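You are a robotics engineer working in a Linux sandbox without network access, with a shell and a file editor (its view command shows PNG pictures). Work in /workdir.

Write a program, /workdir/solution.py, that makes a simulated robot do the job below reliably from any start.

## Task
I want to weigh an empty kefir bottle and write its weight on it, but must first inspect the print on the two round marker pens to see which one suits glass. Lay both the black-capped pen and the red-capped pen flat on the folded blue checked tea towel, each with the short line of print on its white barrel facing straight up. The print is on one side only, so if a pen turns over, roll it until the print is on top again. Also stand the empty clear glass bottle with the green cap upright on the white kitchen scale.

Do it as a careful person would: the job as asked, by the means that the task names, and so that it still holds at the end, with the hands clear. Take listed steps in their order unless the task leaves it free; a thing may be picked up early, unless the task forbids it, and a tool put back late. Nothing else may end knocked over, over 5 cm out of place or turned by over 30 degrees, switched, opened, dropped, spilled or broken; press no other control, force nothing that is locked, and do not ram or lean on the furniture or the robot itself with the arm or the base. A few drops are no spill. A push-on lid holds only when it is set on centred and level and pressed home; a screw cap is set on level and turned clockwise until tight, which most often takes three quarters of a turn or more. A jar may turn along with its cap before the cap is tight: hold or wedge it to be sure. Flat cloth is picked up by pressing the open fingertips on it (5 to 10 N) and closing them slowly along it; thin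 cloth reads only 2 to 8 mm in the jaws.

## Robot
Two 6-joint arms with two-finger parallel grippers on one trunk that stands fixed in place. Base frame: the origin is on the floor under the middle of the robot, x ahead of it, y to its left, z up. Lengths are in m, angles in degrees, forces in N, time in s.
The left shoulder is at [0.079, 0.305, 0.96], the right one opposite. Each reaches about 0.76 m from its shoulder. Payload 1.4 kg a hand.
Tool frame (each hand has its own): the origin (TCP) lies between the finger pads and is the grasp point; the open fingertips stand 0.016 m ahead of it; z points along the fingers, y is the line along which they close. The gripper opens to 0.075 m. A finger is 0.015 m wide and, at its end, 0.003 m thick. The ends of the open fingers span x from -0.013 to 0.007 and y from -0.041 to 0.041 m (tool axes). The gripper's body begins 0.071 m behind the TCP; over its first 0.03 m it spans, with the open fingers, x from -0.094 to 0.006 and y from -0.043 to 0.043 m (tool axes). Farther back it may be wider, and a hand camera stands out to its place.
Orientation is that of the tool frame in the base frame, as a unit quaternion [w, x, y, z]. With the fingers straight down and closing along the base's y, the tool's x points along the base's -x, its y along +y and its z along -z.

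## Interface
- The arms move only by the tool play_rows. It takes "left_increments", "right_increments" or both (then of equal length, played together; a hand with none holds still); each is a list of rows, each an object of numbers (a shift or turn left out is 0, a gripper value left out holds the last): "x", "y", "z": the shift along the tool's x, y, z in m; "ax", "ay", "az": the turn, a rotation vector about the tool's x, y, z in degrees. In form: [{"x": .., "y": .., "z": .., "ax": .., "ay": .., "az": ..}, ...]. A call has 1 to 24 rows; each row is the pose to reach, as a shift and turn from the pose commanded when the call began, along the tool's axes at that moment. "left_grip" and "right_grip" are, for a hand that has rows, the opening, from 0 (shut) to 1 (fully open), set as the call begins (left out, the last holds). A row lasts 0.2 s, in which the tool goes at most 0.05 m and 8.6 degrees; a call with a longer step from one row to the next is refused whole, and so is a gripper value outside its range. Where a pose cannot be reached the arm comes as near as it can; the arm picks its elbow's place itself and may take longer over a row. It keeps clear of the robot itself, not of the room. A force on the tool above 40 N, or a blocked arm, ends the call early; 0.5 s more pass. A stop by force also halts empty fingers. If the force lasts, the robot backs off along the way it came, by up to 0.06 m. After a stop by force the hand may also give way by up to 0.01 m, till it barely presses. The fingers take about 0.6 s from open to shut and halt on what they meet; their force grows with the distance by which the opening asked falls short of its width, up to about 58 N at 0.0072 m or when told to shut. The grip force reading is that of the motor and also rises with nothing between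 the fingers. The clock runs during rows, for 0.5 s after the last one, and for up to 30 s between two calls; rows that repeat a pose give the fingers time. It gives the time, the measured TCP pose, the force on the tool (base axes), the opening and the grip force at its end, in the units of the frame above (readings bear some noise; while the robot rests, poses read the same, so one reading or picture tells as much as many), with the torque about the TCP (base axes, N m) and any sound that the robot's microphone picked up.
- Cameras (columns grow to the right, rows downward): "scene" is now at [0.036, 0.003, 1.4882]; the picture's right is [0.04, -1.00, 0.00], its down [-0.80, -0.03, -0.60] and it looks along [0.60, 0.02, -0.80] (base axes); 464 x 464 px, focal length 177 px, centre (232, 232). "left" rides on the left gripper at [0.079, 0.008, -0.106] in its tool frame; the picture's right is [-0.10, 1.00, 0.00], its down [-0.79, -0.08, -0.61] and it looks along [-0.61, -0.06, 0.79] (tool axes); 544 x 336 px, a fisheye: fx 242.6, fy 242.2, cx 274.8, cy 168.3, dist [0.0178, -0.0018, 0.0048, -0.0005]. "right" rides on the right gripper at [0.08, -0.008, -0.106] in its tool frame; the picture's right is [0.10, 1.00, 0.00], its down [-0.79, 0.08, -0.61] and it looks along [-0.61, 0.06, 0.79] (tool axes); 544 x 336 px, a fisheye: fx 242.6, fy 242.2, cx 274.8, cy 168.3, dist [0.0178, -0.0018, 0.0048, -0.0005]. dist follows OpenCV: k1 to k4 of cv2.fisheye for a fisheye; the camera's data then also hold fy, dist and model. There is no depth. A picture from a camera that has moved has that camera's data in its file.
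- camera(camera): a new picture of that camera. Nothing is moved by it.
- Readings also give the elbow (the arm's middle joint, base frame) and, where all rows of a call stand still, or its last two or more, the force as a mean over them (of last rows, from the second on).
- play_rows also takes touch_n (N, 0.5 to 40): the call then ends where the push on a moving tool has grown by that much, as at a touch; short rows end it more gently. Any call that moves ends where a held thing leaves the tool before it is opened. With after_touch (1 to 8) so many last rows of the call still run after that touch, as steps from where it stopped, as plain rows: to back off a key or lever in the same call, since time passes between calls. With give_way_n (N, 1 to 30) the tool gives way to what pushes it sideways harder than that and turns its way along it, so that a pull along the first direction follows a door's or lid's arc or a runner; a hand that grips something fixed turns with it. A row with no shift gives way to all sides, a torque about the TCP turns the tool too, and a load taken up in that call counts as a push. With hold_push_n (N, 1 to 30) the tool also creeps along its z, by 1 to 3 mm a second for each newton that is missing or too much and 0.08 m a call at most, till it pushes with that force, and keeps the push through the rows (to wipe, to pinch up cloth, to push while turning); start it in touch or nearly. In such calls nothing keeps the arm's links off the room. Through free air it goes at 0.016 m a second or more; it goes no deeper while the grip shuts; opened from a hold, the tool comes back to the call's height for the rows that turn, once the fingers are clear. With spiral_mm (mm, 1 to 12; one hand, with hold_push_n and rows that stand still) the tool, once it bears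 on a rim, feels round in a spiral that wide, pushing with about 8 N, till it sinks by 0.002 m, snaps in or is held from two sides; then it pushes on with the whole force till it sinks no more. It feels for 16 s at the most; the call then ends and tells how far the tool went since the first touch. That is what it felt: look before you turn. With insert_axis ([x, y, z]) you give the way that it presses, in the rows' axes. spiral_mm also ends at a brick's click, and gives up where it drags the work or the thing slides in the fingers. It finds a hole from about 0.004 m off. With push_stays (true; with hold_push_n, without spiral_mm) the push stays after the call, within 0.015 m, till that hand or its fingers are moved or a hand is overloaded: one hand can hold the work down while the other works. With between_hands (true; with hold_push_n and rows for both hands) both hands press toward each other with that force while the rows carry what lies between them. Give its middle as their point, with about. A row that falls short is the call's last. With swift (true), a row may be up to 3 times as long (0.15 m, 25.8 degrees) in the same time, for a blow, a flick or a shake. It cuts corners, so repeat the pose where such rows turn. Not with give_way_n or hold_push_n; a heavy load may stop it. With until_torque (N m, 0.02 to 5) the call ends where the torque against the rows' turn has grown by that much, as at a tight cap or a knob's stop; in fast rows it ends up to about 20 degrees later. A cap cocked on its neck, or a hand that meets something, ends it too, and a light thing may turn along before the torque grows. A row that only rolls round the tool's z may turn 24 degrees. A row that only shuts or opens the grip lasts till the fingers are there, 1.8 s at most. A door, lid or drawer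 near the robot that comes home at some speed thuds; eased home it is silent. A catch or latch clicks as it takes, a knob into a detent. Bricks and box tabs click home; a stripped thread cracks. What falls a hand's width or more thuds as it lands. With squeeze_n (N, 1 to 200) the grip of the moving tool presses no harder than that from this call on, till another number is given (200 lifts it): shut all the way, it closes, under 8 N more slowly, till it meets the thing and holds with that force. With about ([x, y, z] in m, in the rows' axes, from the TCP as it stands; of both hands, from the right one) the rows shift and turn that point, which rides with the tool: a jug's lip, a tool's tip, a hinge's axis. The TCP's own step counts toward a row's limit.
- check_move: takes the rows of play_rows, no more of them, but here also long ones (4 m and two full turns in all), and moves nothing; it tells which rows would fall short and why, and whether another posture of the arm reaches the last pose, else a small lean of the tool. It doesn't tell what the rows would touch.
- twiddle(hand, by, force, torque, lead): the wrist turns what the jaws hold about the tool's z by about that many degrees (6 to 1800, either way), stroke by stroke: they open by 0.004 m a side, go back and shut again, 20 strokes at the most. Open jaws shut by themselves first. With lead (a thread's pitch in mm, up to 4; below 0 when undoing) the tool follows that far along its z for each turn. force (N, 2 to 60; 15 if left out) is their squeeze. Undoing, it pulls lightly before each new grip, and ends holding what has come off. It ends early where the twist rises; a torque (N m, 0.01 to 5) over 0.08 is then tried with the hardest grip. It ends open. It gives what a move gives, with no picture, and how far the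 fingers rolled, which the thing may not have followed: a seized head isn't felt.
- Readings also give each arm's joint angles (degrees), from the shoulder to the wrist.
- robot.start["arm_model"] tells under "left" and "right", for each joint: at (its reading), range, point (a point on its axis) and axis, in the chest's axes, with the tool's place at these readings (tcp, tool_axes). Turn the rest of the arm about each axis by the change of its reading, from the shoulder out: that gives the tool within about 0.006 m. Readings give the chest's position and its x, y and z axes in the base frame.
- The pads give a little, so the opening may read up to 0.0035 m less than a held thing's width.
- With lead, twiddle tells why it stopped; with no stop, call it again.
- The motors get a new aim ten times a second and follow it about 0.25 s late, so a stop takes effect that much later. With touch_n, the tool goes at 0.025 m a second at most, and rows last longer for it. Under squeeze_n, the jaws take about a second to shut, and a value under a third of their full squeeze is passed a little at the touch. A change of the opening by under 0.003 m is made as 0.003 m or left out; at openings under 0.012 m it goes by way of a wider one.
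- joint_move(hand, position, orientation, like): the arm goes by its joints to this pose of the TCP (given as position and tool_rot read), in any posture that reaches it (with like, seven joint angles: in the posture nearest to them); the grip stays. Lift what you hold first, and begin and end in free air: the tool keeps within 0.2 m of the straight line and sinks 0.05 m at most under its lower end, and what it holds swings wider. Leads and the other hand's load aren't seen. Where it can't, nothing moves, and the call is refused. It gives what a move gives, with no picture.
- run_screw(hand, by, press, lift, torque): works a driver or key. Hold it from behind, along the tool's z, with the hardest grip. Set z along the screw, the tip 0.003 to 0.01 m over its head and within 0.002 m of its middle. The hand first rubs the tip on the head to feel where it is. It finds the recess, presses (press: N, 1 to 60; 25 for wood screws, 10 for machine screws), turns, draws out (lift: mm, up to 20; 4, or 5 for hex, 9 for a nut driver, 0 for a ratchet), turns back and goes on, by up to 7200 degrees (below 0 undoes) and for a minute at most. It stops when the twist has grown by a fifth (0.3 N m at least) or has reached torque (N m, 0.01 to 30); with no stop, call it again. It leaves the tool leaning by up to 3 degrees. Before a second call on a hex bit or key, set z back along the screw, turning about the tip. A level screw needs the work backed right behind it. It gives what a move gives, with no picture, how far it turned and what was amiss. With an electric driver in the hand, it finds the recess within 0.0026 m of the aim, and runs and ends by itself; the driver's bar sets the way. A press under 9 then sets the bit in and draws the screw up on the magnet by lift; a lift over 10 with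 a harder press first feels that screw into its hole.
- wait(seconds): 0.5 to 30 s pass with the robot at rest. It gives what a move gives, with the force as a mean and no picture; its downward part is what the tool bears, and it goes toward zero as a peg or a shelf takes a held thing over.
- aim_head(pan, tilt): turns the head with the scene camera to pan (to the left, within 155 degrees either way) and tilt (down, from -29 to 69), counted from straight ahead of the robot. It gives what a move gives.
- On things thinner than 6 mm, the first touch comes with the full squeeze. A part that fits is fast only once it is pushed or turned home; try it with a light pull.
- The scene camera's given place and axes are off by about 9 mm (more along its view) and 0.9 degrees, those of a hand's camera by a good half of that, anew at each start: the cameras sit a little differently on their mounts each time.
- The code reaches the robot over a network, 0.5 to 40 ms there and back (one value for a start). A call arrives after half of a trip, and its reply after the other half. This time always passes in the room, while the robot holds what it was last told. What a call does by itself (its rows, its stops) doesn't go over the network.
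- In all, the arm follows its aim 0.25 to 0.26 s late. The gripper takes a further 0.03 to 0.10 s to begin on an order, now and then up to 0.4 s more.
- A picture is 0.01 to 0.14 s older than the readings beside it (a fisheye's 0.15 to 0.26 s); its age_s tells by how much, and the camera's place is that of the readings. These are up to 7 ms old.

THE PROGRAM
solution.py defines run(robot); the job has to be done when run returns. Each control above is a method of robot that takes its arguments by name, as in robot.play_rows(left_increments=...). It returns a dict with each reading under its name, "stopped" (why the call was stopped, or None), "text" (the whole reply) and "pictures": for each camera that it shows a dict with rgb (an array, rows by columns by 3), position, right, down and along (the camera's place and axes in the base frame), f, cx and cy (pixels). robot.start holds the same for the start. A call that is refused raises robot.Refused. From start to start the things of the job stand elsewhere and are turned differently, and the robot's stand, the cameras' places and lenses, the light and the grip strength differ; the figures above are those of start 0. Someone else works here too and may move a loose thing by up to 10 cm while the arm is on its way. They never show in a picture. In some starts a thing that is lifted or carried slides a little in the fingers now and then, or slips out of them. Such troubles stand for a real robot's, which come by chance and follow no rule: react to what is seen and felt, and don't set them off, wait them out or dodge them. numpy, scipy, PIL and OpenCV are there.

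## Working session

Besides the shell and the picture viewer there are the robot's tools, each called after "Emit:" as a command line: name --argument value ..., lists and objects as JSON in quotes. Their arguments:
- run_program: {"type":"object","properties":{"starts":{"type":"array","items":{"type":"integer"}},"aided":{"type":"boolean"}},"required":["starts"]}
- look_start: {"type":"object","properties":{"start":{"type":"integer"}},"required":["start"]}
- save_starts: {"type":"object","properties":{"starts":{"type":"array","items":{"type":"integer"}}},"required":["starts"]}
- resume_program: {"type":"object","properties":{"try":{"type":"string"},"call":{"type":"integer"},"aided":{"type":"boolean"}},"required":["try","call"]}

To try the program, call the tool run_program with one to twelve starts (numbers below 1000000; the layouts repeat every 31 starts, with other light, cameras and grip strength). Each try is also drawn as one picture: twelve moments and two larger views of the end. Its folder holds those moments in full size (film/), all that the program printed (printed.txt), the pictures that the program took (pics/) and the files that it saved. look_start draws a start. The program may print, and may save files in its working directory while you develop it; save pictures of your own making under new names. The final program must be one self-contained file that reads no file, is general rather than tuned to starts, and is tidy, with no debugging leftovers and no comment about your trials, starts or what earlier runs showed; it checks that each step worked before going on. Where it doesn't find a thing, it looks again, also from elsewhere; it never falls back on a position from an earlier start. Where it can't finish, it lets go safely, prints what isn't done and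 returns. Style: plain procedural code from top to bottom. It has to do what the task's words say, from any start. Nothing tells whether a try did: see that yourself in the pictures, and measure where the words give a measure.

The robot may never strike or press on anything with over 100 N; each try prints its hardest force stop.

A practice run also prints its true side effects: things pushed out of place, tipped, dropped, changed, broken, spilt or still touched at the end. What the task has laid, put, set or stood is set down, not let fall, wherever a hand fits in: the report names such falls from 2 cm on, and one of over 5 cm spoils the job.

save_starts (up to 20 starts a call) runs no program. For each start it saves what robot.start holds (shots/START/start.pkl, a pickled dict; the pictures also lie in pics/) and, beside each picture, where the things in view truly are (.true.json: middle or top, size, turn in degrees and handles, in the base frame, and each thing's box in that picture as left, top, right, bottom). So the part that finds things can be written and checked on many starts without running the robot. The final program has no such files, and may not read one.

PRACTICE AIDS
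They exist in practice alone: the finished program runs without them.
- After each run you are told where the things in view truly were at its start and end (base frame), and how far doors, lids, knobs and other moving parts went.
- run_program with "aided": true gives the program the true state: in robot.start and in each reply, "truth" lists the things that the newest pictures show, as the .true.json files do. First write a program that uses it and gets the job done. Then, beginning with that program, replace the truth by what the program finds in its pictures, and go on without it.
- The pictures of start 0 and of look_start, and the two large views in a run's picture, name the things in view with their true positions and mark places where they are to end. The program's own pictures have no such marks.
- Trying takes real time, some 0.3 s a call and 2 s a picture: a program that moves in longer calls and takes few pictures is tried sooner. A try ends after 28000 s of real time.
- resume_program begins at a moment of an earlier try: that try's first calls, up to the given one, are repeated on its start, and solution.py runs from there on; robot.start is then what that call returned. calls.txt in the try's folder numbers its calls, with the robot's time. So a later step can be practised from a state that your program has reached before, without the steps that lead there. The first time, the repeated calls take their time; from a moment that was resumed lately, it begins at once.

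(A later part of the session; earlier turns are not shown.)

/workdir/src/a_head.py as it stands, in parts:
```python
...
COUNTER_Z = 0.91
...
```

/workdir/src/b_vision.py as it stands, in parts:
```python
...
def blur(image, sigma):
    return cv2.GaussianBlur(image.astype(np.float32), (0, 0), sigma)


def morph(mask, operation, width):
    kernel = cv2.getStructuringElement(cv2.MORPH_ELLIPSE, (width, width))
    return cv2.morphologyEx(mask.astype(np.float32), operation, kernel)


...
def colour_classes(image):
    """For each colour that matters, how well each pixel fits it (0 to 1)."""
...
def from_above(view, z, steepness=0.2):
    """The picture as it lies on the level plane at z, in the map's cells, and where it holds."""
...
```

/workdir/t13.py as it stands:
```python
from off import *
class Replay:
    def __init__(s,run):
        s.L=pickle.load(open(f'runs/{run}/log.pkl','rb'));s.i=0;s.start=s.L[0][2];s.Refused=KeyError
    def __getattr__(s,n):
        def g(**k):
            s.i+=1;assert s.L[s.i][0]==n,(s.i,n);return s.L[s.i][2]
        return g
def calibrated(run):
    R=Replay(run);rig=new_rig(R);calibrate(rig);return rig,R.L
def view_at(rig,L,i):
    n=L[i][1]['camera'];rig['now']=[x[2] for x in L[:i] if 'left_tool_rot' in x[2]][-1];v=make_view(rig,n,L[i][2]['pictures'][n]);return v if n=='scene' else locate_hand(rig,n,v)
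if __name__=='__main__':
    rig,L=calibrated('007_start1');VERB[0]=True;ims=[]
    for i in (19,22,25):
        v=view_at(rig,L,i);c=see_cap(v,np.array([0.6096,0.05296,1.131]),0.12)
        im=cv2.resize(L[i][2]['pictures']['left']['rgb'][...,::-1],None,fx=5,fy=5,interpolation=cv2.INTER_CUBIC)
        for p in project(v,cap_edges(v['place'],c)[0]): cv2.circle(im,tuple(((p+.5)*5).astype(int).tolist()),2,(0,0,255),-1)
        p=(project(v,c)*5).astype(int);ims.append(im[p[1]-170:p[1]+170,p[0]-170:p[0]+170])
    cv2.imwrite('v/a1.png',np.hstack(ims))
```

View /workdir/runs/023_start351/film.png

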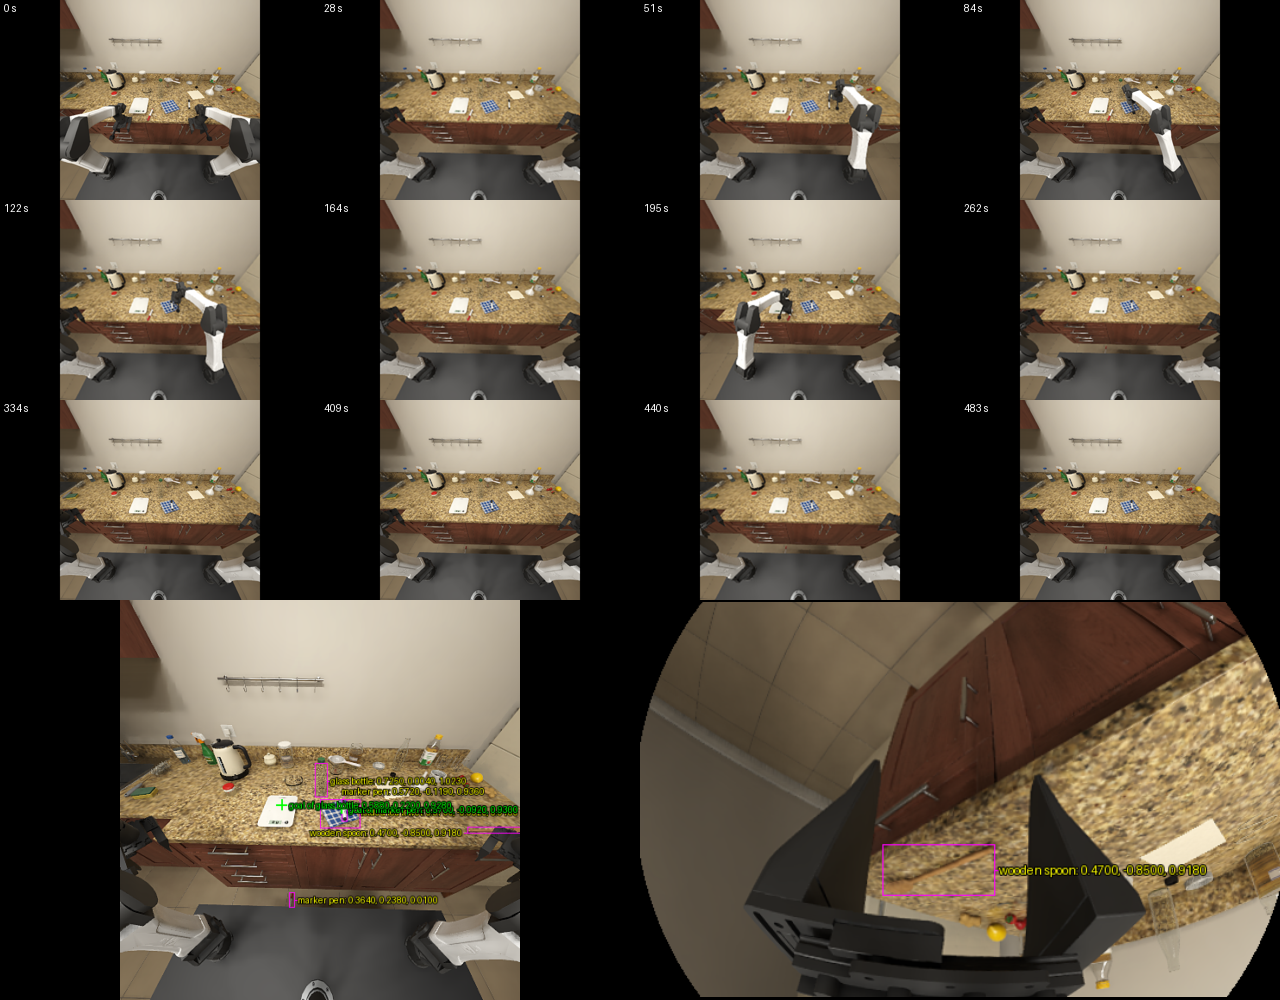

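```bash
cd /workdir && cat src/b_vision.py
```

```text
# ---------------------------------------------------------------- pictures

def fisheye_radius(view, angle):
    return angle * np.polyval(np.r_[view['dist'][::-1], 1.0], angle ** 2)


def project(view, points):
    local = (points - view['place']) @ view['axes']
    if view['dist'] is None:
        factor = 1.0 / np.maximum(local[..., 2], 1e-6)
    else:
        radius = np.hypot(local[..., 0], local[..., 1]) + 1e-12
        factor = fisheye_radius(view, np.minimum(np.arctan2(radius, local[..., 2]), 2.0)) / radius
    return view['centre'] + view['focal'] * local[..., :2] * factor[..., None]


def ray_through(view, pixel):
    flat = (pixel - view['centre']) / view['focal']
    if view['dist'] is None:
        return view['axes'] @ unit(np.r_[flat, 1.0])
    angles = np.linspace(0.0, 1.6, 200)
    angle = np.interp(np.linalg.norm(flat), fisheye_radius(view, angles), angles)
    return view['axes'] @ np.r_[np.sin(angle) * unit(flat), np.cos(angle)]


def sample(image, pixels):
    return cv2.remap(image, np.clip(pixels, -9, 9999).astype(np.float32), None, cv2.INTER_LINEAR)


def blur(image, sigma):
    return cv2.GaussianBlur(image.astype(np.float32), (0, 0), sigma)


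def morph(mask, operation, width):
    kernel = cv2.getStructuringElement(cv2.MORPH_ELLIPSE, (width, width))
    return cv2.morphologyEx(mask.astype(np.float32), operation, kernel)


def ramp(value, zero, one):
    return np.clip((value - zero) / (one - zero), 0.0, 1.0)


def colour_classes(image):
    """For each colour that matters, how well each pixel fits it (0 to 1)."""
    r, g, b = image[..., 0], image[..., 1], image[..., 2]
    yellowness, redness = (r - b) / (r + b + 0.1), (r - g) / (r + g + 0.1)
    return {
        'granite': (ramp(yellowness, 0.09, 0.14) * ramp(redness, 0.25, 0.18)
                    * ramp(redness, -0.04, 0.0) * ramp(r, 0.18, 0.26)),
        'white': ramp(np.abs(yellowness), 0.16, 0.07) * ramp(image.min(-1), 0.32, 0.5),
        'black': ramp(image.max(-1), 0.45, 0.3) * ramp(np.abs(r - b), 0.15, 0.07),
        'red': ramp(redness, 0.17, 0.3) * ramp(r, 0.2, 0.35),
        'blue': ramp(yellowness, -0.06, -0.16) * ramp(b - g, 0.0, 0.05),
        'green': ramp((g - r) / (g + 0.1), 0.02, 0.13) * ramp((g - b) / (g + 0.1), -0.05, 0.01)}


def from_above(view, z, steepness=0.2):
    """The picture as it lies on the level plane at z, in the map's cells, and where it holds."""
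    points = at_height(MAP_XY, z)
    pixels = project(view, points)
    drop = (view['place'][2] - z) / np.linalg.norm(points - view['place'], axis=-1)
    seen = (sample(view['clear'], pixels) > 0.99) & (drop > steepness)
    return sample(view['image'], pixels), seen.astype(np.float32)


def map_value(layer, points):
    cells = np.round((points[..., :2] - MAP_ORIGIN) / CELL).astype(int)
    cells = np.clip(cells, 0, np.array(layer.shape) - 1)
    return layer[cells[..., 0], cells[..., 1]]


def unhidden_pixels(rig, name, view):
    """A mask of the pixels that show the room, not the robot or the rim of the lens."""
    clear = np.ones(view['image'].shape[:2], np.float32)
    for hand in HANDS:
        position, axes = true_pose(rig, hand)
        if hand == name:
            gap = rig['now'][hand + '_opening'] / 2 - 0.001
            parts = [[(x, y, z) for x in (0.008, -0.094) for y in (-0.05, 0.0, 0.05)
                      for z in (-0.058, -0.11)]]
            for side in (-1, 1):
                parts.append([(x, side * (gap + y), z) for x, y, z in (
                    (0.008, 0.0, 0.017), (0.008, 0.004, 0.017), (-0.002, 0.0, 0.017),
                    (0.008, 0.026, -0.06), (0.008, 0.01, -0.08), (-0.09, 0.0, -0.07))])
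            for part in parts:
                corners = project(view, position + np.array(part) @ axes.T).astype(np.int32)
                cv2.fillConvexPoly(clear, cv2.convexHull(corners), 0.0)
            rows, columns = np.indices(clear.shape)
            from_centre = np.hypot(columns - view['centre'][0], rows - view['centre'][1])
            clear[from_centre > 1.09 * view['focal'][0]] = 0.0
            continue
        ball = unit(np.mgrid[-1:2, -1:2, -1:2].reshape(3, -1).T)
        for middle, radius in zip(*arm_balls(hand, position, axes)):
            if (middle - view['place']) @ view['axes'][:, 2] > radius + 0.02:
                corners = project(view, middle + (radius + 0.01) * ball).astype(np.int32)
                cv2.fillConvexPoly(clear, cv2.convexHull(corners), 0.0)
    return clear


def make_view(rig, name, picture):
    """A picture in balanced colours, with the best known place of its camera."""
    place = np.array(picture['position'], float)
    axes = np.array([picture['right'], picture['down'], picture['along']], float).T
    axes = from_rotvec(to_rotvec(axes))
    if name == 'scene':
        place, axes = rig['mount'].setdefault(name, (place, axes))
    else:
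        position, tool = read_pose(rig, name)
        mount = rig['mount'].setdefault(name, (tool.T @ (place - position), tool.T @ axes))
        position, tool = true_pose(rig, name)
        place, axes = position + tool @ mount[0], tool @ mount[1]
    gain = rig['gain'].get(name, 1 / 255)
    view = {'place': place, 'axes': axes, 'dist': picture.get('dist'),
            'focal': np.array([picture['f'], picture.get('fy', picture['f'])]),
            'centre': np.array([picture['cx'], picture['cy']]) - 0.5,
            'image': np.minimum(picture['rgb'] * gain, 255 * np.min(gain)).astype(np.float32)}
    view['clear'] = unhidden_pixels(rig, name, view)
    return view


def balance_colours(rig, name, picture):
    """Sets the camera's gains so that the counter has its usual colour and white is 1."""
    rig['gain'][name] = 1.0
    image, seen = from_above(make_view(rig, name, picture), COUNTER_Z, 0.3)
    middle = (np.abs(MAP_XY[..., 0] - 0.63) < 0.22) & (np.abs(MAP_XY[..., 1]) < 0.6)
    colours = image[middle & (seen > 0)]
    gain = GRANITE_COLOUR / np.median(colours, 0)
    granite = colour_classes(colours * gain)['granite'] > 0.5
    rig['gain'][name] = GRANITE_COLOUR / np.median(colours[granite], 0)


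def fit_outline(image, clear, outline, spread, reaches):
    """Fits the parameters of a model to the edges of a shape that is brighter than its ground.

    outline(parameters) gives pixels on the edge, pixels a little farther along it and pixels
    inside.  spread tells how far each parameter is expected to be from 0, and reaches how many
    pixels are searched in each round.  Returns the parameters and the share of edges that fit.
    """
    spread = np.r_[spread, 0.5]
    values = np.zeros(len(spread))
    for reach in reaches:
        edge, ahead, inside = outline(values[:-1])
        inward = unit(ahead - edge) @ np.array([[0.0, 1.0], [-1.0, 0.0]])
        inward *= np.sign(((inside - edge) * inward).sum(1))[:, None]
        steps = np.arange(-reach, reach + 0.01, 0.2)
        probes = edge[:, None] + steps[:, None] * inward[:, None]
        rise = sample(image, probes + inward[:, None]) - sample(image, probes - inward[:, None])
        rise *= sample(clear, probes + 2 * inward[:, None]) > 0.99
        best = (rise * (1 - 0.3 * (steps / reach) ** 4)).argmax(1)
        found = edge + steps[best, None] * inward
        weight = ramp(rise[np.arange(len(best)), best], 0.02, 0.1)

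        def misses(trial):
            blur_bias = trial[-1]
            return ((outline(trial[:-1])[0] - found) * inward).sum(1) + blur_bias

        for _ in range(2):
            trust = weight / np.hypot(1.0, misses(values) / (0.25 * reach))
            values = least_squares(lambda trial: np.r_[trust * misses(trial), trial / spread],
                                   values, x_scale=spread, max_nfev=6).x
    return values[:-1], np.mean((np.abs(misses(values)) < 1.0) & (weight > 0.3))


# ---------------------------------------------------------------- where the hands truly are

def finger_edges(opening):
    """Tool-frame points on the outline of the fingers, farther along it, and inside it."""
    rows = []
    for side in (-1, 1):
        def outer(z):
            thickness = np.interp(z, FINGER_Z, FINGER_THICKNESS)
            return np.c_[np.full(len(z), 0.007), side * (opening / 2 + thickness), z]

        def inner(z):
            gap = opening / 2 + 0.052 * (0.016 - z)
            return np.c_[np.interp(z, FINGER_Z, FINGER_FLARE), side * gap, z]

        z = np.linspace(-0.038, 0.013, 40)
        rows += [(outer(z), outer(z + 0.002), inner(z)), (inner(z), inner(z + 0.002), outer(z))]
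        end = np.tile([0.007, side * (opening / 2 + 0.0012), 0.016], (3, 1))
        rows.append((end, end + [0.0, 0.001, 0.0], end - [0.0, 0.0, 0.005]))
    return np.concatenate([np.array(row) for row in rows], 1)


def calibrate_mount(rig, hand, picture):
    """Finds from the outline of the fingers how the camera sits on the hand."""
    view = make_view(rig, hand, picture)
    place, axes = rig['mount'][hand]
    darkness = 1.0 - np.sqrt(blur(view['image'][..., 0], 0.7))
    edges = finger_edges(rig['now'][hand + '_opening'])

    def outline(values):
        return project(dict(view, place=place + values[:3], axes=from_rotvec(values[3:]) @ axes),
                       edges)

    edge, ahead, inside = outline(np.zeros(6))
    inward = unit(ahead - edge) @ np.array([[0.0, 1.0], [-1.0, 0.0]])
    inward *= 3 * np.sign(((inside - edge) * inward).sum(1))[:, None]
    shifts = np.mgrid[-15:16, -15:16, -7:8].reshape(3, -1).T * [0.0015, 0.0015, 0.004] @ axes.T
    pixels = project(dict(view, place=place, axes=axes), edges[0] - shifts[:, None])
    contrast = sample(darkness, pixels + inward) - sample(darkness, pixels - inward)
    place = place + shifts[np.minimum(contrast, 0.25).sum(1).argmax()]
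    values, fitting = fit_outline(darkness, np.ones_like(darkness), outline,
                                  [0.01, 0.01, 0.01, 0.4, 0.4, 0.4], (6, 3, 2))
    note('mount', hand, (place + values[:3] - rig['mount'][hand][0]) * 1e3, values[3:], fitting)  # DEV
    if fitting > 0.7:
        rig['mount'][hand] = (place + values[:3], from_rotvec(values[3:]) @ axes)
    return fitting > 0.7


def speckles(view, softness):
    """The counter's pattern from above, freed of light and shade, and where it is seen."""
    image, seen = from_above(view, COUNTER_Z, 0.24)
    granite = colour_classes(blur(image, 1.5))['granite'] > 0.5
    mask = morph(morph(granite, cv2.MORPH_CLOSE, 5) * seen, cv2.MORPH_ERODE, 5)
    grey = np.log(image[..., :2].mean(-1) + 0.08) * mask
    fine, coarse = (blur(grey, sigma) / (blur(mask, sigma) + 1e-4) for sigma in (softness, 5.0))
    return (fine - coarse) * mask, mask


def match_speckles(rig, view, reach, stride):
    """Pairs of camera-frame rays and the places on the map that they show."""
    pattern, mask = speckles(view, 1.2)
    half = 11
    wide = half + reach
    filled = cv2.blur(mask, (2 * half + 1, 2 * half + 1))[wide:-wide:stride, wide:-wide:stride]
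    seen_at, found_at = [], []
    for i, j in np.argwhere(filled > 0.7) * stride + wide:
        score = cv2.matchTemplate(rig['map'][i - wide:i + wide + 1, j - wide:j + wide + 1],
                                  pattern[i - half:i + half + 1, j - half:j + half + 1],
                                  cv2.TM_CCORR_NORMED)
        a, b = np.unravel_index(score.argmax(), score.shape)
        if 0.5 < score[a, b] < 0.999 and 0 < min(a, b) and max(a, b) < 2 * reach:
            before = np.array([score[a - 1, b], score[a, b - 1]])
            after = np.array([score[a + 1, b], score[a, b + 1]])
            between = (before - after) / (2 * (before + after - 2 * score[a, b]) - 1e-9)
            seen_at.append(MAP_XY[i, j])
            found_at.append(MAP_XY[i, j] + CELL * (np.array([a, b]) + between - reach))
    if len(seen_at) < 15:
        return None
    seen_at, found_at = np.array(seen_at), np.array(found_at)
    agree = cv2.findHomography(seen_at / CELL, found_at / CELL, cv2.RANSAC, 1.0)[1]
    if agree is None or agree.sum() < max(15, 0.25 * len(seen_at)):
        return None
    agree = agree.ravel() > 0
    rays = (at_height(seen_at[agree], COUNTER_Z) - view['place']) @ view['axes']
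    return rays, at_height(found_at[agree], COUNTER_Z)


def on_counter(place, axes, rays):
    directions = rays @ axes.T
    return (place + directions * ((COUNTER_Z - place[2]) / directions[:, 2:]))[:, :2]


def locate_hand(rig, hand, view):
    """Matches a hand's view to the map and notes how far the arm's reading is off."""
    first = view
    spread = np.array([0.01, 0.01, 0.01, 1.5, 1.5, 1.5])
    for reach, stride in ((28, 9), (5, 6), (3, 6)):
        matches = match_speckles(rig, view, reach, stride)
        if matches is None:
            if reach > 5:
                continue
            note('locate failed', hand)  # DEV
            return dict(first, matches=None)

        def moved(values):
            return first['place'] + values[:3], from_rotvec(values[3:]) @ first['axes']

        def misses(values):
            gaps = on_counter(*moved(values), matches[0]) - matches[1][:, :2]
            return np.r_[gaps.ravel() / 0.001, values / spread]

        place, axes = moved(least_squares(misses, np.zeros(6), x_scale=spread, loss='soft_l1').x)
        view = dict(view, place=place, axes=axes, matches=matches)
    position, tool = read_pose(rig, hand)
    true_tool = view['axes'] @ rig['mount'][hand][1].T
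    true_position = view['place'] - true_tool @ rig['mount'][hand][0]
    rig['error'][hand] = (true_position - position, tool.T @ true_tool)
    note('locate', hand, len(matches[0]), rig['error'][hand][0] * 1e3, to_rotvec(rig['error'][hand][1]))  # DEV
    return view


def level_head_camera(rig, views):
    """Corrects the slant of the head camera so that its map agrees with the hands' views."""
    place, axes = rig['mount']['scene']

    def misses(values):
        head = from_rotvec([values[0], values[1], 0.0]) @ axes
        gaps = [values[:2]]
        for view, change in zip(views, values[2:].reshape(-1, 6)):
            rays, points = view['matches']
            seen = on_counter(view['place'] + 0.01 * change[:3],
                              from_rotvec(change[3:]) @ view['axes'], rays)
            local = (at_height(seen, COUNTER_Z) - place) @ head
            gaps.append((unit(local) - unit((points - place) @ axes)).ravel() / 0.001)
        return np.concatenate(gaps)

    values = least_squares(misses, np.zeros(2 + 6 * len(views)), loss='soft_l1').x
    note('level', values[:2])  # DEV
    rig['mount']['scene'] = (place, from_rotvec([values[0], values[1], 0.0]) @ axes)


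# ---------------------------------------------------------------- finding things

def best_placement(layers, headings, score_of, near, reach):
    """Tries a pattern at all cells near a place and all headings: score, place and heading.

    score_of gets a function that gives a layer's mean over a box (from, to along the heading,
    from, to across it) for each cell.
    """
    half = int((reach + 0.12) / CELL)
    offsets = CELL * np.moveaxis(np.mgrid[-half:half + 1, -half:half + 1], 0, -1)
    in_reach = np.linalg.norm(offsets, axis=-1) <= reach
    best = (-np.inf, None, None)
    for heading in headings:
        places = near[:2] + offsets @ turn(2, heading)[:2, :2].T
        cells = ((places - MAP_ORIGIN) / CELL)[..., ::-1].astype(np.float32)
        turned = {name: cv2.remap(layer.astype(np.float32), cells, None, cv2.INTER_LINEAR)
                  for name, layer in layers.items()}

        def box(name, x0, x1, y0, y1):
            size = [2 * int(span / CELL / 2) + 1 for span in (y1 - y0, x1 - x0)]
            shift = [-round((low + high) / 2 / CELL) for low, high in ((x0, x1), (y0, y1))]
            return np.roll(cv2.blur(turned[name], size), shift, (0, 1))

        score = np.where(in_reach, blur(score_of(box), 1.0), -1.0)
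        cell = np.unravel_index(score.argmax(), score.shape)
        if score[cell] > best[0]:
            best = (float(score[cell]), places[cell], float(heading))
    return best


def find_slab(views, kind, near=np.array([0.55, 0.0]), reach=0.48, least_score=0.5):
    """The towel or the scale, from views that may each show only a part of it."""
    size, height = (TOWEL_SIZE, TOWEL_HEIGHT) if kind == 'towel' else (SCALE_SIZE, SCALE_HEIGHT)
    evidence, marks = 0.0, 0.0
    for view in views:
        image, seen = from_above(view, COUNTER_Z + height * (0.55 if kind == 'towel' else 0.8), 0.3)
        classes = colour_classes(blur(image, 0.7))
        if kind == 'towel':
            near_blue = morph(classes['blue'] * seen, cv2.MORPH_DILATE, 15)
            own = near_blue * (1 - classes['granite']) * seen
        else:
            plain = morph(classes['white'] * (1 - classes['blue']), cv2.MORPH_OPEN, 7)
            own = plain * seen
            marks = marks + ramp(image[..., 0], 0.7, 0.4) * seen
        evidence = evidence + own - classes['granite'] * seen * (1 - own)
    layers = {'own': np.clip(evidence, -1, 1)}

    def score_of(box):
        x, y = size[0] / 2, size[1] / 2
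        rims = (box('own', -x - 0.012, x + 0.012, -y - 0.012, y + 0.012)
                + box('own', -x - 0.006, x + 0.006, -y - 0.006, y + 0.006))
        return 0.6 * box('own', -x, x, -y, y) + 0.2 * rims

    _, place, heading = best_placement(layers, range(0, 90 if kind == 'towel' else 180, 10),
                                       score_of, near, reach)
    score, place, heading = best_placement(layers, heading + np.arange(-8, 9),
                                           score_of, place, 0.02)
    note('slab', kind, score, place, heading)  # DEV
    if score < least_score:
        return None
    slab = {'centre': at_height(place, COUNTER_Z + height), 'heading': heading, 'size': size}
    if kind == 'scale':
        ahead = heading_vector(heading)
        on_top = inside_by(slab, MAP_XY) > 0.012
        display_side = np.sign((marks * on_top * ((MAP_XY - place) @ ahead[:2])).sum())
        slab['pan'] = slab['centre'] - display_side * PAN_OFFSET * ahead
    return slab


def find_bowl(view):
    """The middle of the clear glass bowl, from the dark arc of its rim; None if none shows."""
    image, seen = from_above(view, COUNTER_Z + BOWL_HEIGHT - 0.005, 0.4)
    grey = np.log(image[..., :2].mean(-1) + 0.08)
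    dark = np.clip(blur(grey, 3.0) - grey, -0.2, 0.2) * seen
    offsets = CELL * np.moveaxis(np.mgrid[-32:33, -32:33], 0, -1)
    rim = np.abs(np.linalg.norm(offsets, axis=-1) - BOWL_RADIUS + 0.003) < 0.002
    arc = rim & (offsets[..., 0] < 0.02)
    score = cv2.filter2D(dark, -1, arc / arc.sum())
    score *= blur(colour_classes(blur(image, 2.0))['granite'] * seen, 20.0) > 0.85
    cell = np.unravel_index(score.argmax(), score.shape)
    note('bowl', score[cell], MAP_XY[cell], (score * (flat_distance(MAP_XY, MAP_XY[cell]) > 0.04)).max())  # DEV
    return at_height(MAP_XY[cell], COUNTER_Z) if score[cell] > 0.11 else None


def spot_pen(view, colour, z, near, reach):
    """The rough place of a pen whose axis lies at height z: a white bar with a coloured end."""
    image, seen = from_above(view, z)
    seen *= np.min([flat_distance(MAP_XY, base) for base in ARM_BASE.values()], 0) < 0.74
    classes = colour_classes(image)
    layers = {'white': classes['white'] * seen, 'cap': classes[colour] * seen,
              'other': np.maximum(classes['granite'], classes['blue']) * seen}

    def score_of(box):
        barrel = np.minimum(box('white', -0.052, -0.020, -0.004, 0.004),
                            box('white', -0.020, 0.012, -0.004, 0.004))
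        cap = box('cap', 0.026, 0.062, -0.004, 0.004)
        beside_cap = np.maximum(box('cap', 0.026, 0.062, 0.018, 0.024),
                                box('cap', 0.026, 0.062, -0.024, -0.018))
        beside_cap = np.maximum(beside_cap, box('cap', 0.090, 0.100, -0.004, 0.004))
        beside_barrel = np.minimum(box('white', -0.05, 0.01, 0.018, 0.024),
                                   box('white', -0.05, 0.01, -0.024, -0.018))
        fill = box('white', -0.06, 0.019, -0.008, 0.008) + box('cap', 0.019, 0.067, -0.008, 0.008)
        return (0.6 * np.minimum(barrel, cap - beside_cap) + 0.2 * fill - 0.25 * beside_barrel
                - 0.2 * box('other', -PEN_HALF, PEN_HALF, -0.008, 0.008))

    _, place, heading = best_placement(layers, range(0, 360, 8), score_of, near, reach)
    score, place, heading = best_placement(layers, heading + np.arange(-6, 7),
                                           score_of, place, 0.01)
    note('spot', colour, score, place, heading)  # DEV
    if score < 0.45:
        return None
    return {'centre': at_height(place, z), 'heading': heading}


def align_pen(view, colour, pen):
    """Finds in a close, slanting view where along its line the pen lies, and which way round."""
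    axis, to_eye = heading_vector(pen['heading']), view['place'] - pen['centre']
    front = 0.9 * BARREL_RADIUS * unit(to_eye - (to_eye @ axis) * axis)

    def share(name, points):
        pixels = project(view, points)
        classes = colour_classes(sample(view['image'], pixels))
        return (classes[name] * sample(view['clear'], pixels)).mean(1)

    half = (BARREL_TO - BARREL_FROM) / 2
    middles = pen['centre'] + np.arange(-0.06, 0.06, 0.001)[:, None, None] * axis
    barrel = np.linspace(-half, half, 60)[:, None] * axis
    ends = np.outer((-1, 1), half + np.linspace(0.001, 0.008, 6)).reshape(-1, 1) * axis
    middle = middles[np.argmax(share('white', middles + front + barrel)
                               + 0.3 * share(colour, middles + front + ends)), 0]
    cap = np.outer((1, -1), half + np.linspace(0.026, 0.046, 12))[..., None] * axis
    ahead, behind = share(colour, middle + cap)
    note('align', int(behind > ahead + 0.2), (middle - pen['centre']) @ axis, np.array([ahead, behind]))  # DEV
    heading = pen['heading'] + 180.0 * (behind > ahead + 0.2)
    return {'centre': middle - (BARREL_FROM + half) * heading_vector(heading), 'heading': heading}


def barrel_edges(eye, centre, axis, stretch):
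    """Points on the outline of a pen's white barrel, farther along it, and inside it."""
    to_eye = eye - centre - ((eye - centre) @ axis) * axis
    front, side = unit(to_eye), np.cross(axis, unit(to_eye))
    radius = stretch * BARREL_RADIUS
    limb = np.arccos(radius / np.linalg.norm(to_eye))
    line, arc = np.linspace(BARREL_FROM + 0.004, BARREL_TO - 0.004, 30), np.linspace(-1, 1, 10)
    along = np.r_[line, line, np.full(10, BARREL_FROM), np.full(10, BARREL_TO)]
    around = np.r_[np.full(30, -limb), np.full(30, limb), arc, arc]
    on_line = np.arange(80) < 60

    def surface(s, a):
        return (centre + stretch * s[:, None] * axis
                + radius * (np.cos(a)[:, None] * front + np.sin(a)[:, None] * side))

    return np.array([surface(along, around),
                     surface(along + 0.001 * on_line, around + 0.05 * ~on_line),
                     surface(np.where(on_line, along, -0.02), around * ~on_line)])


def fit_barrel(view, centre, axes, spread):
    """Refines a pen's pose (x toward its cap): middle, axis, apparent size and share that fits.

    spread: of the shifts along its axes, of its turns about y and z, and of its size.
    """
    def placed(values):
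        axis = axes @ from_rotvec([0.0, values[3], values[4]])[:, 0]
        return centre + axes @ values[:3], axis, 1.0 + values[5]

    def outline(values):
        return project(view, barrel_edges(view['place'], *placed(values)))

    whiteness = blur(view['image'].min(-1), 0.7)
    values, fitting = fit_outline(whiteness, view['clear'], outline, spread, (8, 5, 3, 2))
    return placed(values) + (fitting,)


def print_roll(view, centre, axis):
    """The angle about the pen's axis from straight up to its print, or None if none shows."""
    top = unit(UP - axis[2] * axis)
    side = np.cross(axis, top)
    to_eye = view['place'] - centre
    facing = np.degrees(np.arctan2(to_eye @ side, to_eye @ top))
    angles = facing + np.arange(-66.0, 67.0, 2.0)
    along = np.arange(BARREL_FROM + 0.006, BARREL_TO - 0.005, 0.001)
    rim = np.outer(np.cos(np.radians(angles)), top) + np.outer(np.sin(np.radians(angles)), side)
    pixels = project(view, centre + along[:, None] * axis + BARREL_RADIUS * rim[:, None])
    shade = np.log(sample(np.ascontiguousarray(view['image'][..., 1]), pixels) + 0.05)
    printed, blank = np.abs(along - PRINT_MIDDLE) < 0.006, np.abs(along - PRINT_MIDDLE) > 0.015
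    unhidden = sample(view['clear'], pixels).min(0) > 0.5
    if not unhidden[np.abs(along - PRINT_MIDDLE) < 0.018].all():
        note('ink', -1.0, 0.0, facing)  # DEV
        return None
    blank &= unhidden
    slope, level = np.polyfit(along[blank], shade[:, blank].T, 1)
    ink = level + slope * along[printed].mean() - shade[:, printed].mean(1)
    ink = blur((ink - np.percentile(ink, 30))[:, None], 1.5).ravel()
    peak = ink.argmax()
    weight = np.maximum(ink - 0.4 * ink[peak], 0.0) * (np.abs(angles - angles[peak]) < 28)
    note('ink', ink[peak], angles[peak], facing)  # DEV
    if ink[peak] < np.interp(abs(angles[peak] - facing), [54.0, 62.0], [0.125, 0.2]):
        return None
    return float(wrap(weight @ angles / weight.sum() - INK_OFFSET))


def green_blobs(view, softness):
    """For each compact green patch: the ray to it and its distance, were it the bottle's cap."""
    green = colour_classes(blur(view['image'], softness))['green']
    green = morph(green > 0.5, cv2.MORPH_CLOSE, 3).astype(np.uint8)
    count, labels, stats, _ = cv2.connectedComponentsWithStats(green)
    blobs = []
    for label in range(1, count):
        area = stats[label, cv2.CC_STAT_AREA]
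        if area < 12:
            continue
        pixels = np.argwhere(labels == label)[:, ::-1].astype(np.float32)
        middle, sides, _ = cv2.minAreaRect(pixels)
        sides = np.array(sides) + 1
        if area < 0.35 * sides.prod() or sides.max() > 3.5 * sides.min():
            continue
        ray = ray_through(view, (middle + pixels.mean(0)) / 2)
        rim = np.array([ray_through(view, p) for p in cv2.convexHull(pixels)[:, 0]])
        width = np.ptp(rim @ unit(np.cross(ray, UP))) + 1 / view['focal'][0]
        blobs.append({'ray': ray, 'distance': 2 * CAP_RADIUS / width})
    return blobs


def cap_edges(eye, centre):
    """Points on the sides and top of the cap as seen from below, farther along, and inside."""
    limb = np.degrees(np.arccos(CAP_RADIUS / flat_distance(eye, centre)))
    side = np.linspace(-0.4, 0.4, 10) * CAP_LENGTH
    heights = np.r_[side, side, np.full(20, CAP_LENGTH / 2)]
    around = np.r_[np.full(10, -limb), np.full(10, limb), np.linspace(-limb, limb, 20)]
    on_side = np.arange(40) < 20

    def surface(height, angle):
        return (centre + height[:, None] * UP
                + CAP_RADIUS * heading_vector(heading_of(eye - centre) + angle))

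    return np.array([surface(heights, around),
                     surface(heights + 0.001 * on_side, around + 2.0 * ~on_side),
                     np.tile(centre, (40, 1))])


def see_cap(view, near, reach):
    """The exact middle of the bottle's cap in a hand's view, if it is within reach of a place."""
    guesses = [view['place'] + blob['distance'] * blob['ray'] - 0.005 * UP
               for blob in green_blobs(view, 1.3)]
    guess = min(guesses, key=lambda place: np.linalg.norm(place - near), default=near + UP)
    if np.linalg.norm(guess - near) > reach + 0.03:
        return None
    greenness = 2 * blur(view['image'][..., 1] - view['image'][..., 0], 0.7)

    def outline(values):
        return project(view, cap_edges(view['place'], guess + values))

    shift, fitting = fit_outline(greenness, view['clear'], outline, [0.02] * 3, (8, 5, 3, 2))
    note('see cap', guess + shift, 'shift', shift * 1e3, 'from near', (guess + shift - near) * 1e3, fitting)  # DEV
    miss = guess + shift - near
    if fitting < 0.4 or np.linalg.norm(miss) > reach or abs(miss[2]) > 0.035:
        return None
    return guess + shift
```

```bash
cd /workdir && cat off.py; cat build.sh final.sh; cat dev/misroll.py; ls dev; cat t23.py | head -40
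```

```text
import glob,pickle,json,time,types,sys
for _f in sorted(glob.glob('/workdir/src/[a-y]_*.py')): exec(compile(open(_f).read(),_f,'exec'))
np.set_printoptions(suppress=True,linewidth=220,precision=3)
NOTES=[];VERB=[False]
def note(*a):
    NOTES.append(a)
    if VERB[0]: print('   ',*[np.round(x,3) if isinstance(x,(float,np.floating,np.ndarray)) else x for x in a])
def rig_of(start): return new_rig(types.SimpleNamespace(start=start))
#!/bin/bash
# ./build.sh [runfile]  : development build
cd /workdir; cat src/[a-y]_*.py ${1:-src/z_run.py} dev/harness.py > solution.py; python3 -m py_compile solution.py
#!/bin/bash
cd /workdir; python3 - <<'P'
import glob,re,ast
parts=[''.join(l for l in open(f) if not l.rstrip().endswith('# DEV')).strip('\n') for f in sorted(glob.glob('src/[a-z]_*.py'))]
s='\n\n\n'.join(parts)+'\n';open('solution.py','w').write(s)
t=ast.parse(s)
names=[n.id for n in ast.walk(t) if isinstance(n,ast.Name) and isinstance(n.ctx,ast.Load)]
top=set()
for n in t.body:
    if isinstance(n,ast.FunctionDef): top.add(n.name)
    elif isinstance(n,ast.Assign): top|={x.id for tt in n.targets for x in ast.walk(tt) if isinstance(x,ast.Name)}
print('unused top',[x for x in top if x not in names and x!='run'])
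import builtins
for f in t.body:
    if isinstance(f,ast.FunctionDef):
        st={n.id for n in ast.walk(f) if isinstance(n,ast.Name) and isinstance(n.ctx,ast.Store)}|{a.arg for a in ast.walk(f) if isinstance(a,ast.arg)}|{g.name for g in ast.walk(f) if isinstance(g,ast.FunctionDef) and g is not f}
        ld={n.id for n in ast.walk(f) if isinstance(n,ast.Name) and isinstance(n.ctx,ast.Load)}
        if st-ld-{'_'}: print('unused local',f.name,st-ld-{'_'})
        u=ld-st-top-set(dir(builtins))-{'np','cv2','Rotation','least_squares'}
        if u: print('undefined',f.name,u)
print('lines',s.count('\n'),'long',[(i+1,len(l)) for i,l in enumerate(s.split('\n')) if len(l)>104])
P
_inspect=inspect_pen;_S={}
def inspect_pen(rig,colour,plan):
    p=_inspect(rig,colour,plan)
    rng=_S.setdefault('rng',np.random.default_rng(int(rig['robot'].start['pictures']['scene']['rgb'].sum())))
    off=_S.setdefault(colour,rng.choice([-36,36]))
    if p and inside_by(rig['things']['towel'],p['centre'])<0 and p['roll'] is not None: p['roll']+=off
    return p
def run(robot):
    rig = new_rig(robot)
    calibrate(rig)
    for colour in 3 * PENS:
        if colour not in rig['done'] and len(_LOG)<600:
            overview(rig)
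            lay_pen(rig, colour)
    overview(rig);print(rig['done'])
drop_pen.py
e1.py
e2.py
e3.py
final_v1.py
harness.py
kin.py
lib0.py
misroll.py
only_bottle.py
only_red.py
probe_bottle.py
from t13 import *
rig,L=calibrated('020_start322');overview(rig);parked=dict(rig['now'])
def nominal(h):
    p,R=read_pose({'now':L[0][2]},h);c=L[0][2]['pictures'][h];A=np.array([c['right'],c['down'],c['along']]).T
    return R.T@(np.array(c['position'])-p),R.T@A
def view_of(path):
    h=path.split('_')[-1][:-4];c=json.load(open(path[:-4]+'.json'));c['rgb']=cv2.imread(path)[...,::-1].copy()
    m=nominal(h);A=np.array([c['right'],c['down'],c['along']]).T;R=A@m[1].T;p=np.array(c['position'])-R@m[0]
    q=Rotation.from_matrix(R).as_quat();rig['now']=dict(parked,**{h+'_position':p,h+'_tool_rot':[q[3],*q[:3]],h+'_opening':0.075})
    return locate_hand(rig,h,make_view(rig,h,c))
if __name__=='__main__':
  D=[]
  for n in '069l 077r 082r 089l 092l 127l 132l 165l 169l 203l 207l 210l 214l 245l 250l 281l 286l 317l 321l 354l 358l 389l 393l 424l'.split():
    v=view_of(glob.glob(f'runs/019_start322/pics/{n[:3]}_{n[3]}*.png')[0]);NOTES.clear()
    near=np.array([0.487,0.08]) if int(n[:3])<100 else np.array([0.475,-0.02])
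    p=see_pen(rig,v,'red',near);ink=[x for x in NOTES if x[0]=='ink']
    D.append((n,near,dict(v,image=v['image'].astype(np.float16)),rig['things']['towel']))
    print(n,p and (p['centre'],round(p['heading']),'fit',round(p['fitting'],2),'roll',p['roll'] and round(p['roll'])),ink and np.round(ink[0][1:],2))
  pickle.dump(D,open('v/insp322.pkl','wb'))
```

```bash
cd /workdir && cat t13.py | head -50; cat dev/harness.py
```

```text
from off import *
class Replay:
    def __init__(s,run):
        s.L=pickle.load(open(f'runs/{run}/log.pkl','rb'));s.i=0;s.start=s.L[0][2];s.Refused=KeyError
    def __getattr__(s,n):
        def g(**k):
            s.i+=1;assert s.L[s.i][0]==n,(s.i,n);return s.L[s.i][2]
        return g
def calibrated(run):
    R=Replay(run);rig=new_rig(R);calibrate(rig);return rig,R.L
def view_at(rig,L,i):
    n=L[i][1]['camera'];rig['now']=[x[2] for x in L[:i] if 'left_tool_rot' in x[2]][-1];v=make_view(rig,n,L[i][2]['pictures'][n]);return v if n=='scene' else locate_hand(rig,n,v)
if __name__=='__main__':
    rig,L=calibrated('007_start1');VERB[0]=True;ims=[]
    for i in (19,22,25):
        v=view_at(rig,L,i);c=see_cap(v,np.array([0.6096,0.05296,1.131]),0.12)
        im=cv2.resize(L[i][2]['pictures']['left']['rgb'][...,::-1],None,fx=5,fy=5,interpolation=cv2.INTER_CUBIC)
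        for p in project(v,cap_edges(v['place'],c)[0]): cv2.circle(im,tuple(((p+.5)*5).astype(int).tolist()),2,(0,0,255),-1)
        p=(project(v,c)*5).astype(int);ims.append(im[p[1]-170:p[1]+170,p[0]-170:p[0]+170])
    cv2.imwrite('v/a1.png',np.hstack(ims))


import pickle as _pk, time as _tm, traceback as _tb
_LOG=[];_F=open('notes.txt','w');_T={'t':0}
np.set_printoptions(suppress=True,linewidth=250,precision=4)
def _fmt(x):
    if isinstance(x,(float,np.floating)): return '%.4g'%x if abs(x)>0.01 else '%.4f'%x
    if isinstance(x,np.ndarray): return '['+' '.join(_fmt(float(y)) for y in x.ravel())+']'
    if isinstance(x,dict): return ' '.join(k+'='+_fmt(v) for k,v in x.items())
    return str(x)
def note(*a): _F.write('%d %.1f '%(len(_LOG)-1,_T['t'])+' '.join(map(_fmt,a))+'\n');_F.flush()
def dev_look(rig,hand,tag):
    if 'truth' in rig['now']: note('devlook',tag,rig['now'][hand+'_opening'],true_pose(rig,hand)[0]);rig['robot'].camera(camera=hand)
class _Wrap:
    def __init__(s,r): s._r=r;s.start=r.start;s.Refused=r.Refused;_LOG.append(('start',{},r.start))
    def __getattr__(s,n):
        f=getattr(s._r,n)
        def g(**k):
            r=f(**k);_LOG.append((n,k,r));_T['t']=r.get('time_s',_T['t'])
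            if n=='camera':
                note('CAM',k['camera'],*['%s%s y%.0f t%s'%(x['name'].split()[-1][:3],x['centre'],x['yaw'],x['tilt']) for x in r.get('truth',[]) if x['name'] in('marker pen','glass bottle','folded tea towel')])
            return r
        return g
_run=run
def run(robot):
    t=_tm.process_time()
    try: _run(_Wrap(robot))
    except Exception: print(_tb.format_exc()[-900:])
    finally: _pk.dump(_LOG,open('log.pkl','wb'));note('cpu',_tm.process_time()-t)
```

```bash
cd /workdir && cat > t24.py <<'E'
from t13 import *
rig,L=calibrated('023_start351')
idx=[i for i,x in enumerate(L) if x[0]=='camera' and x[1]['camera']=='scene'];print(idx)
ims=[]
for i in idx:
    if i>105: break
    v=view_at(rig,L,i)
    image, seen = from_above(v, COUNTER_Z)
    granite = colour_classes(blur(image, 2.0))['granite'] * seen
    bare = morph(granite > 0.3, cv2.MORPH_CLOSE, 5)
a=(np.clip(image[...,::-1],0,1)*255).astype(np.uint8)[::-1,::-1]
b=np.repeat((bare*255).astype(np.uint8)[::-1,::-1,None],3,2)
out=np.vstack([a,b]).copy()
for x in (0.3,0.35,0.4,0.45):
    r=int(400-(x-0.2)/0.002)
    for o in (0,400):
        cv2.line(out,(0,r+o),(30,r+o),(0,255,0));cv2.putText(out,str(x),(32,r+o),0,0.4,(0,255,0))
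cv2.imwrite('v/a1.png',cv2.resize(out,None,fx=1.3,fy=1.3))
E
python3 t24.py
```

```text
[6, 8, 18, 43, 85, 102, 149, 151, 177, 183, 185, 211, 213, 239]
```

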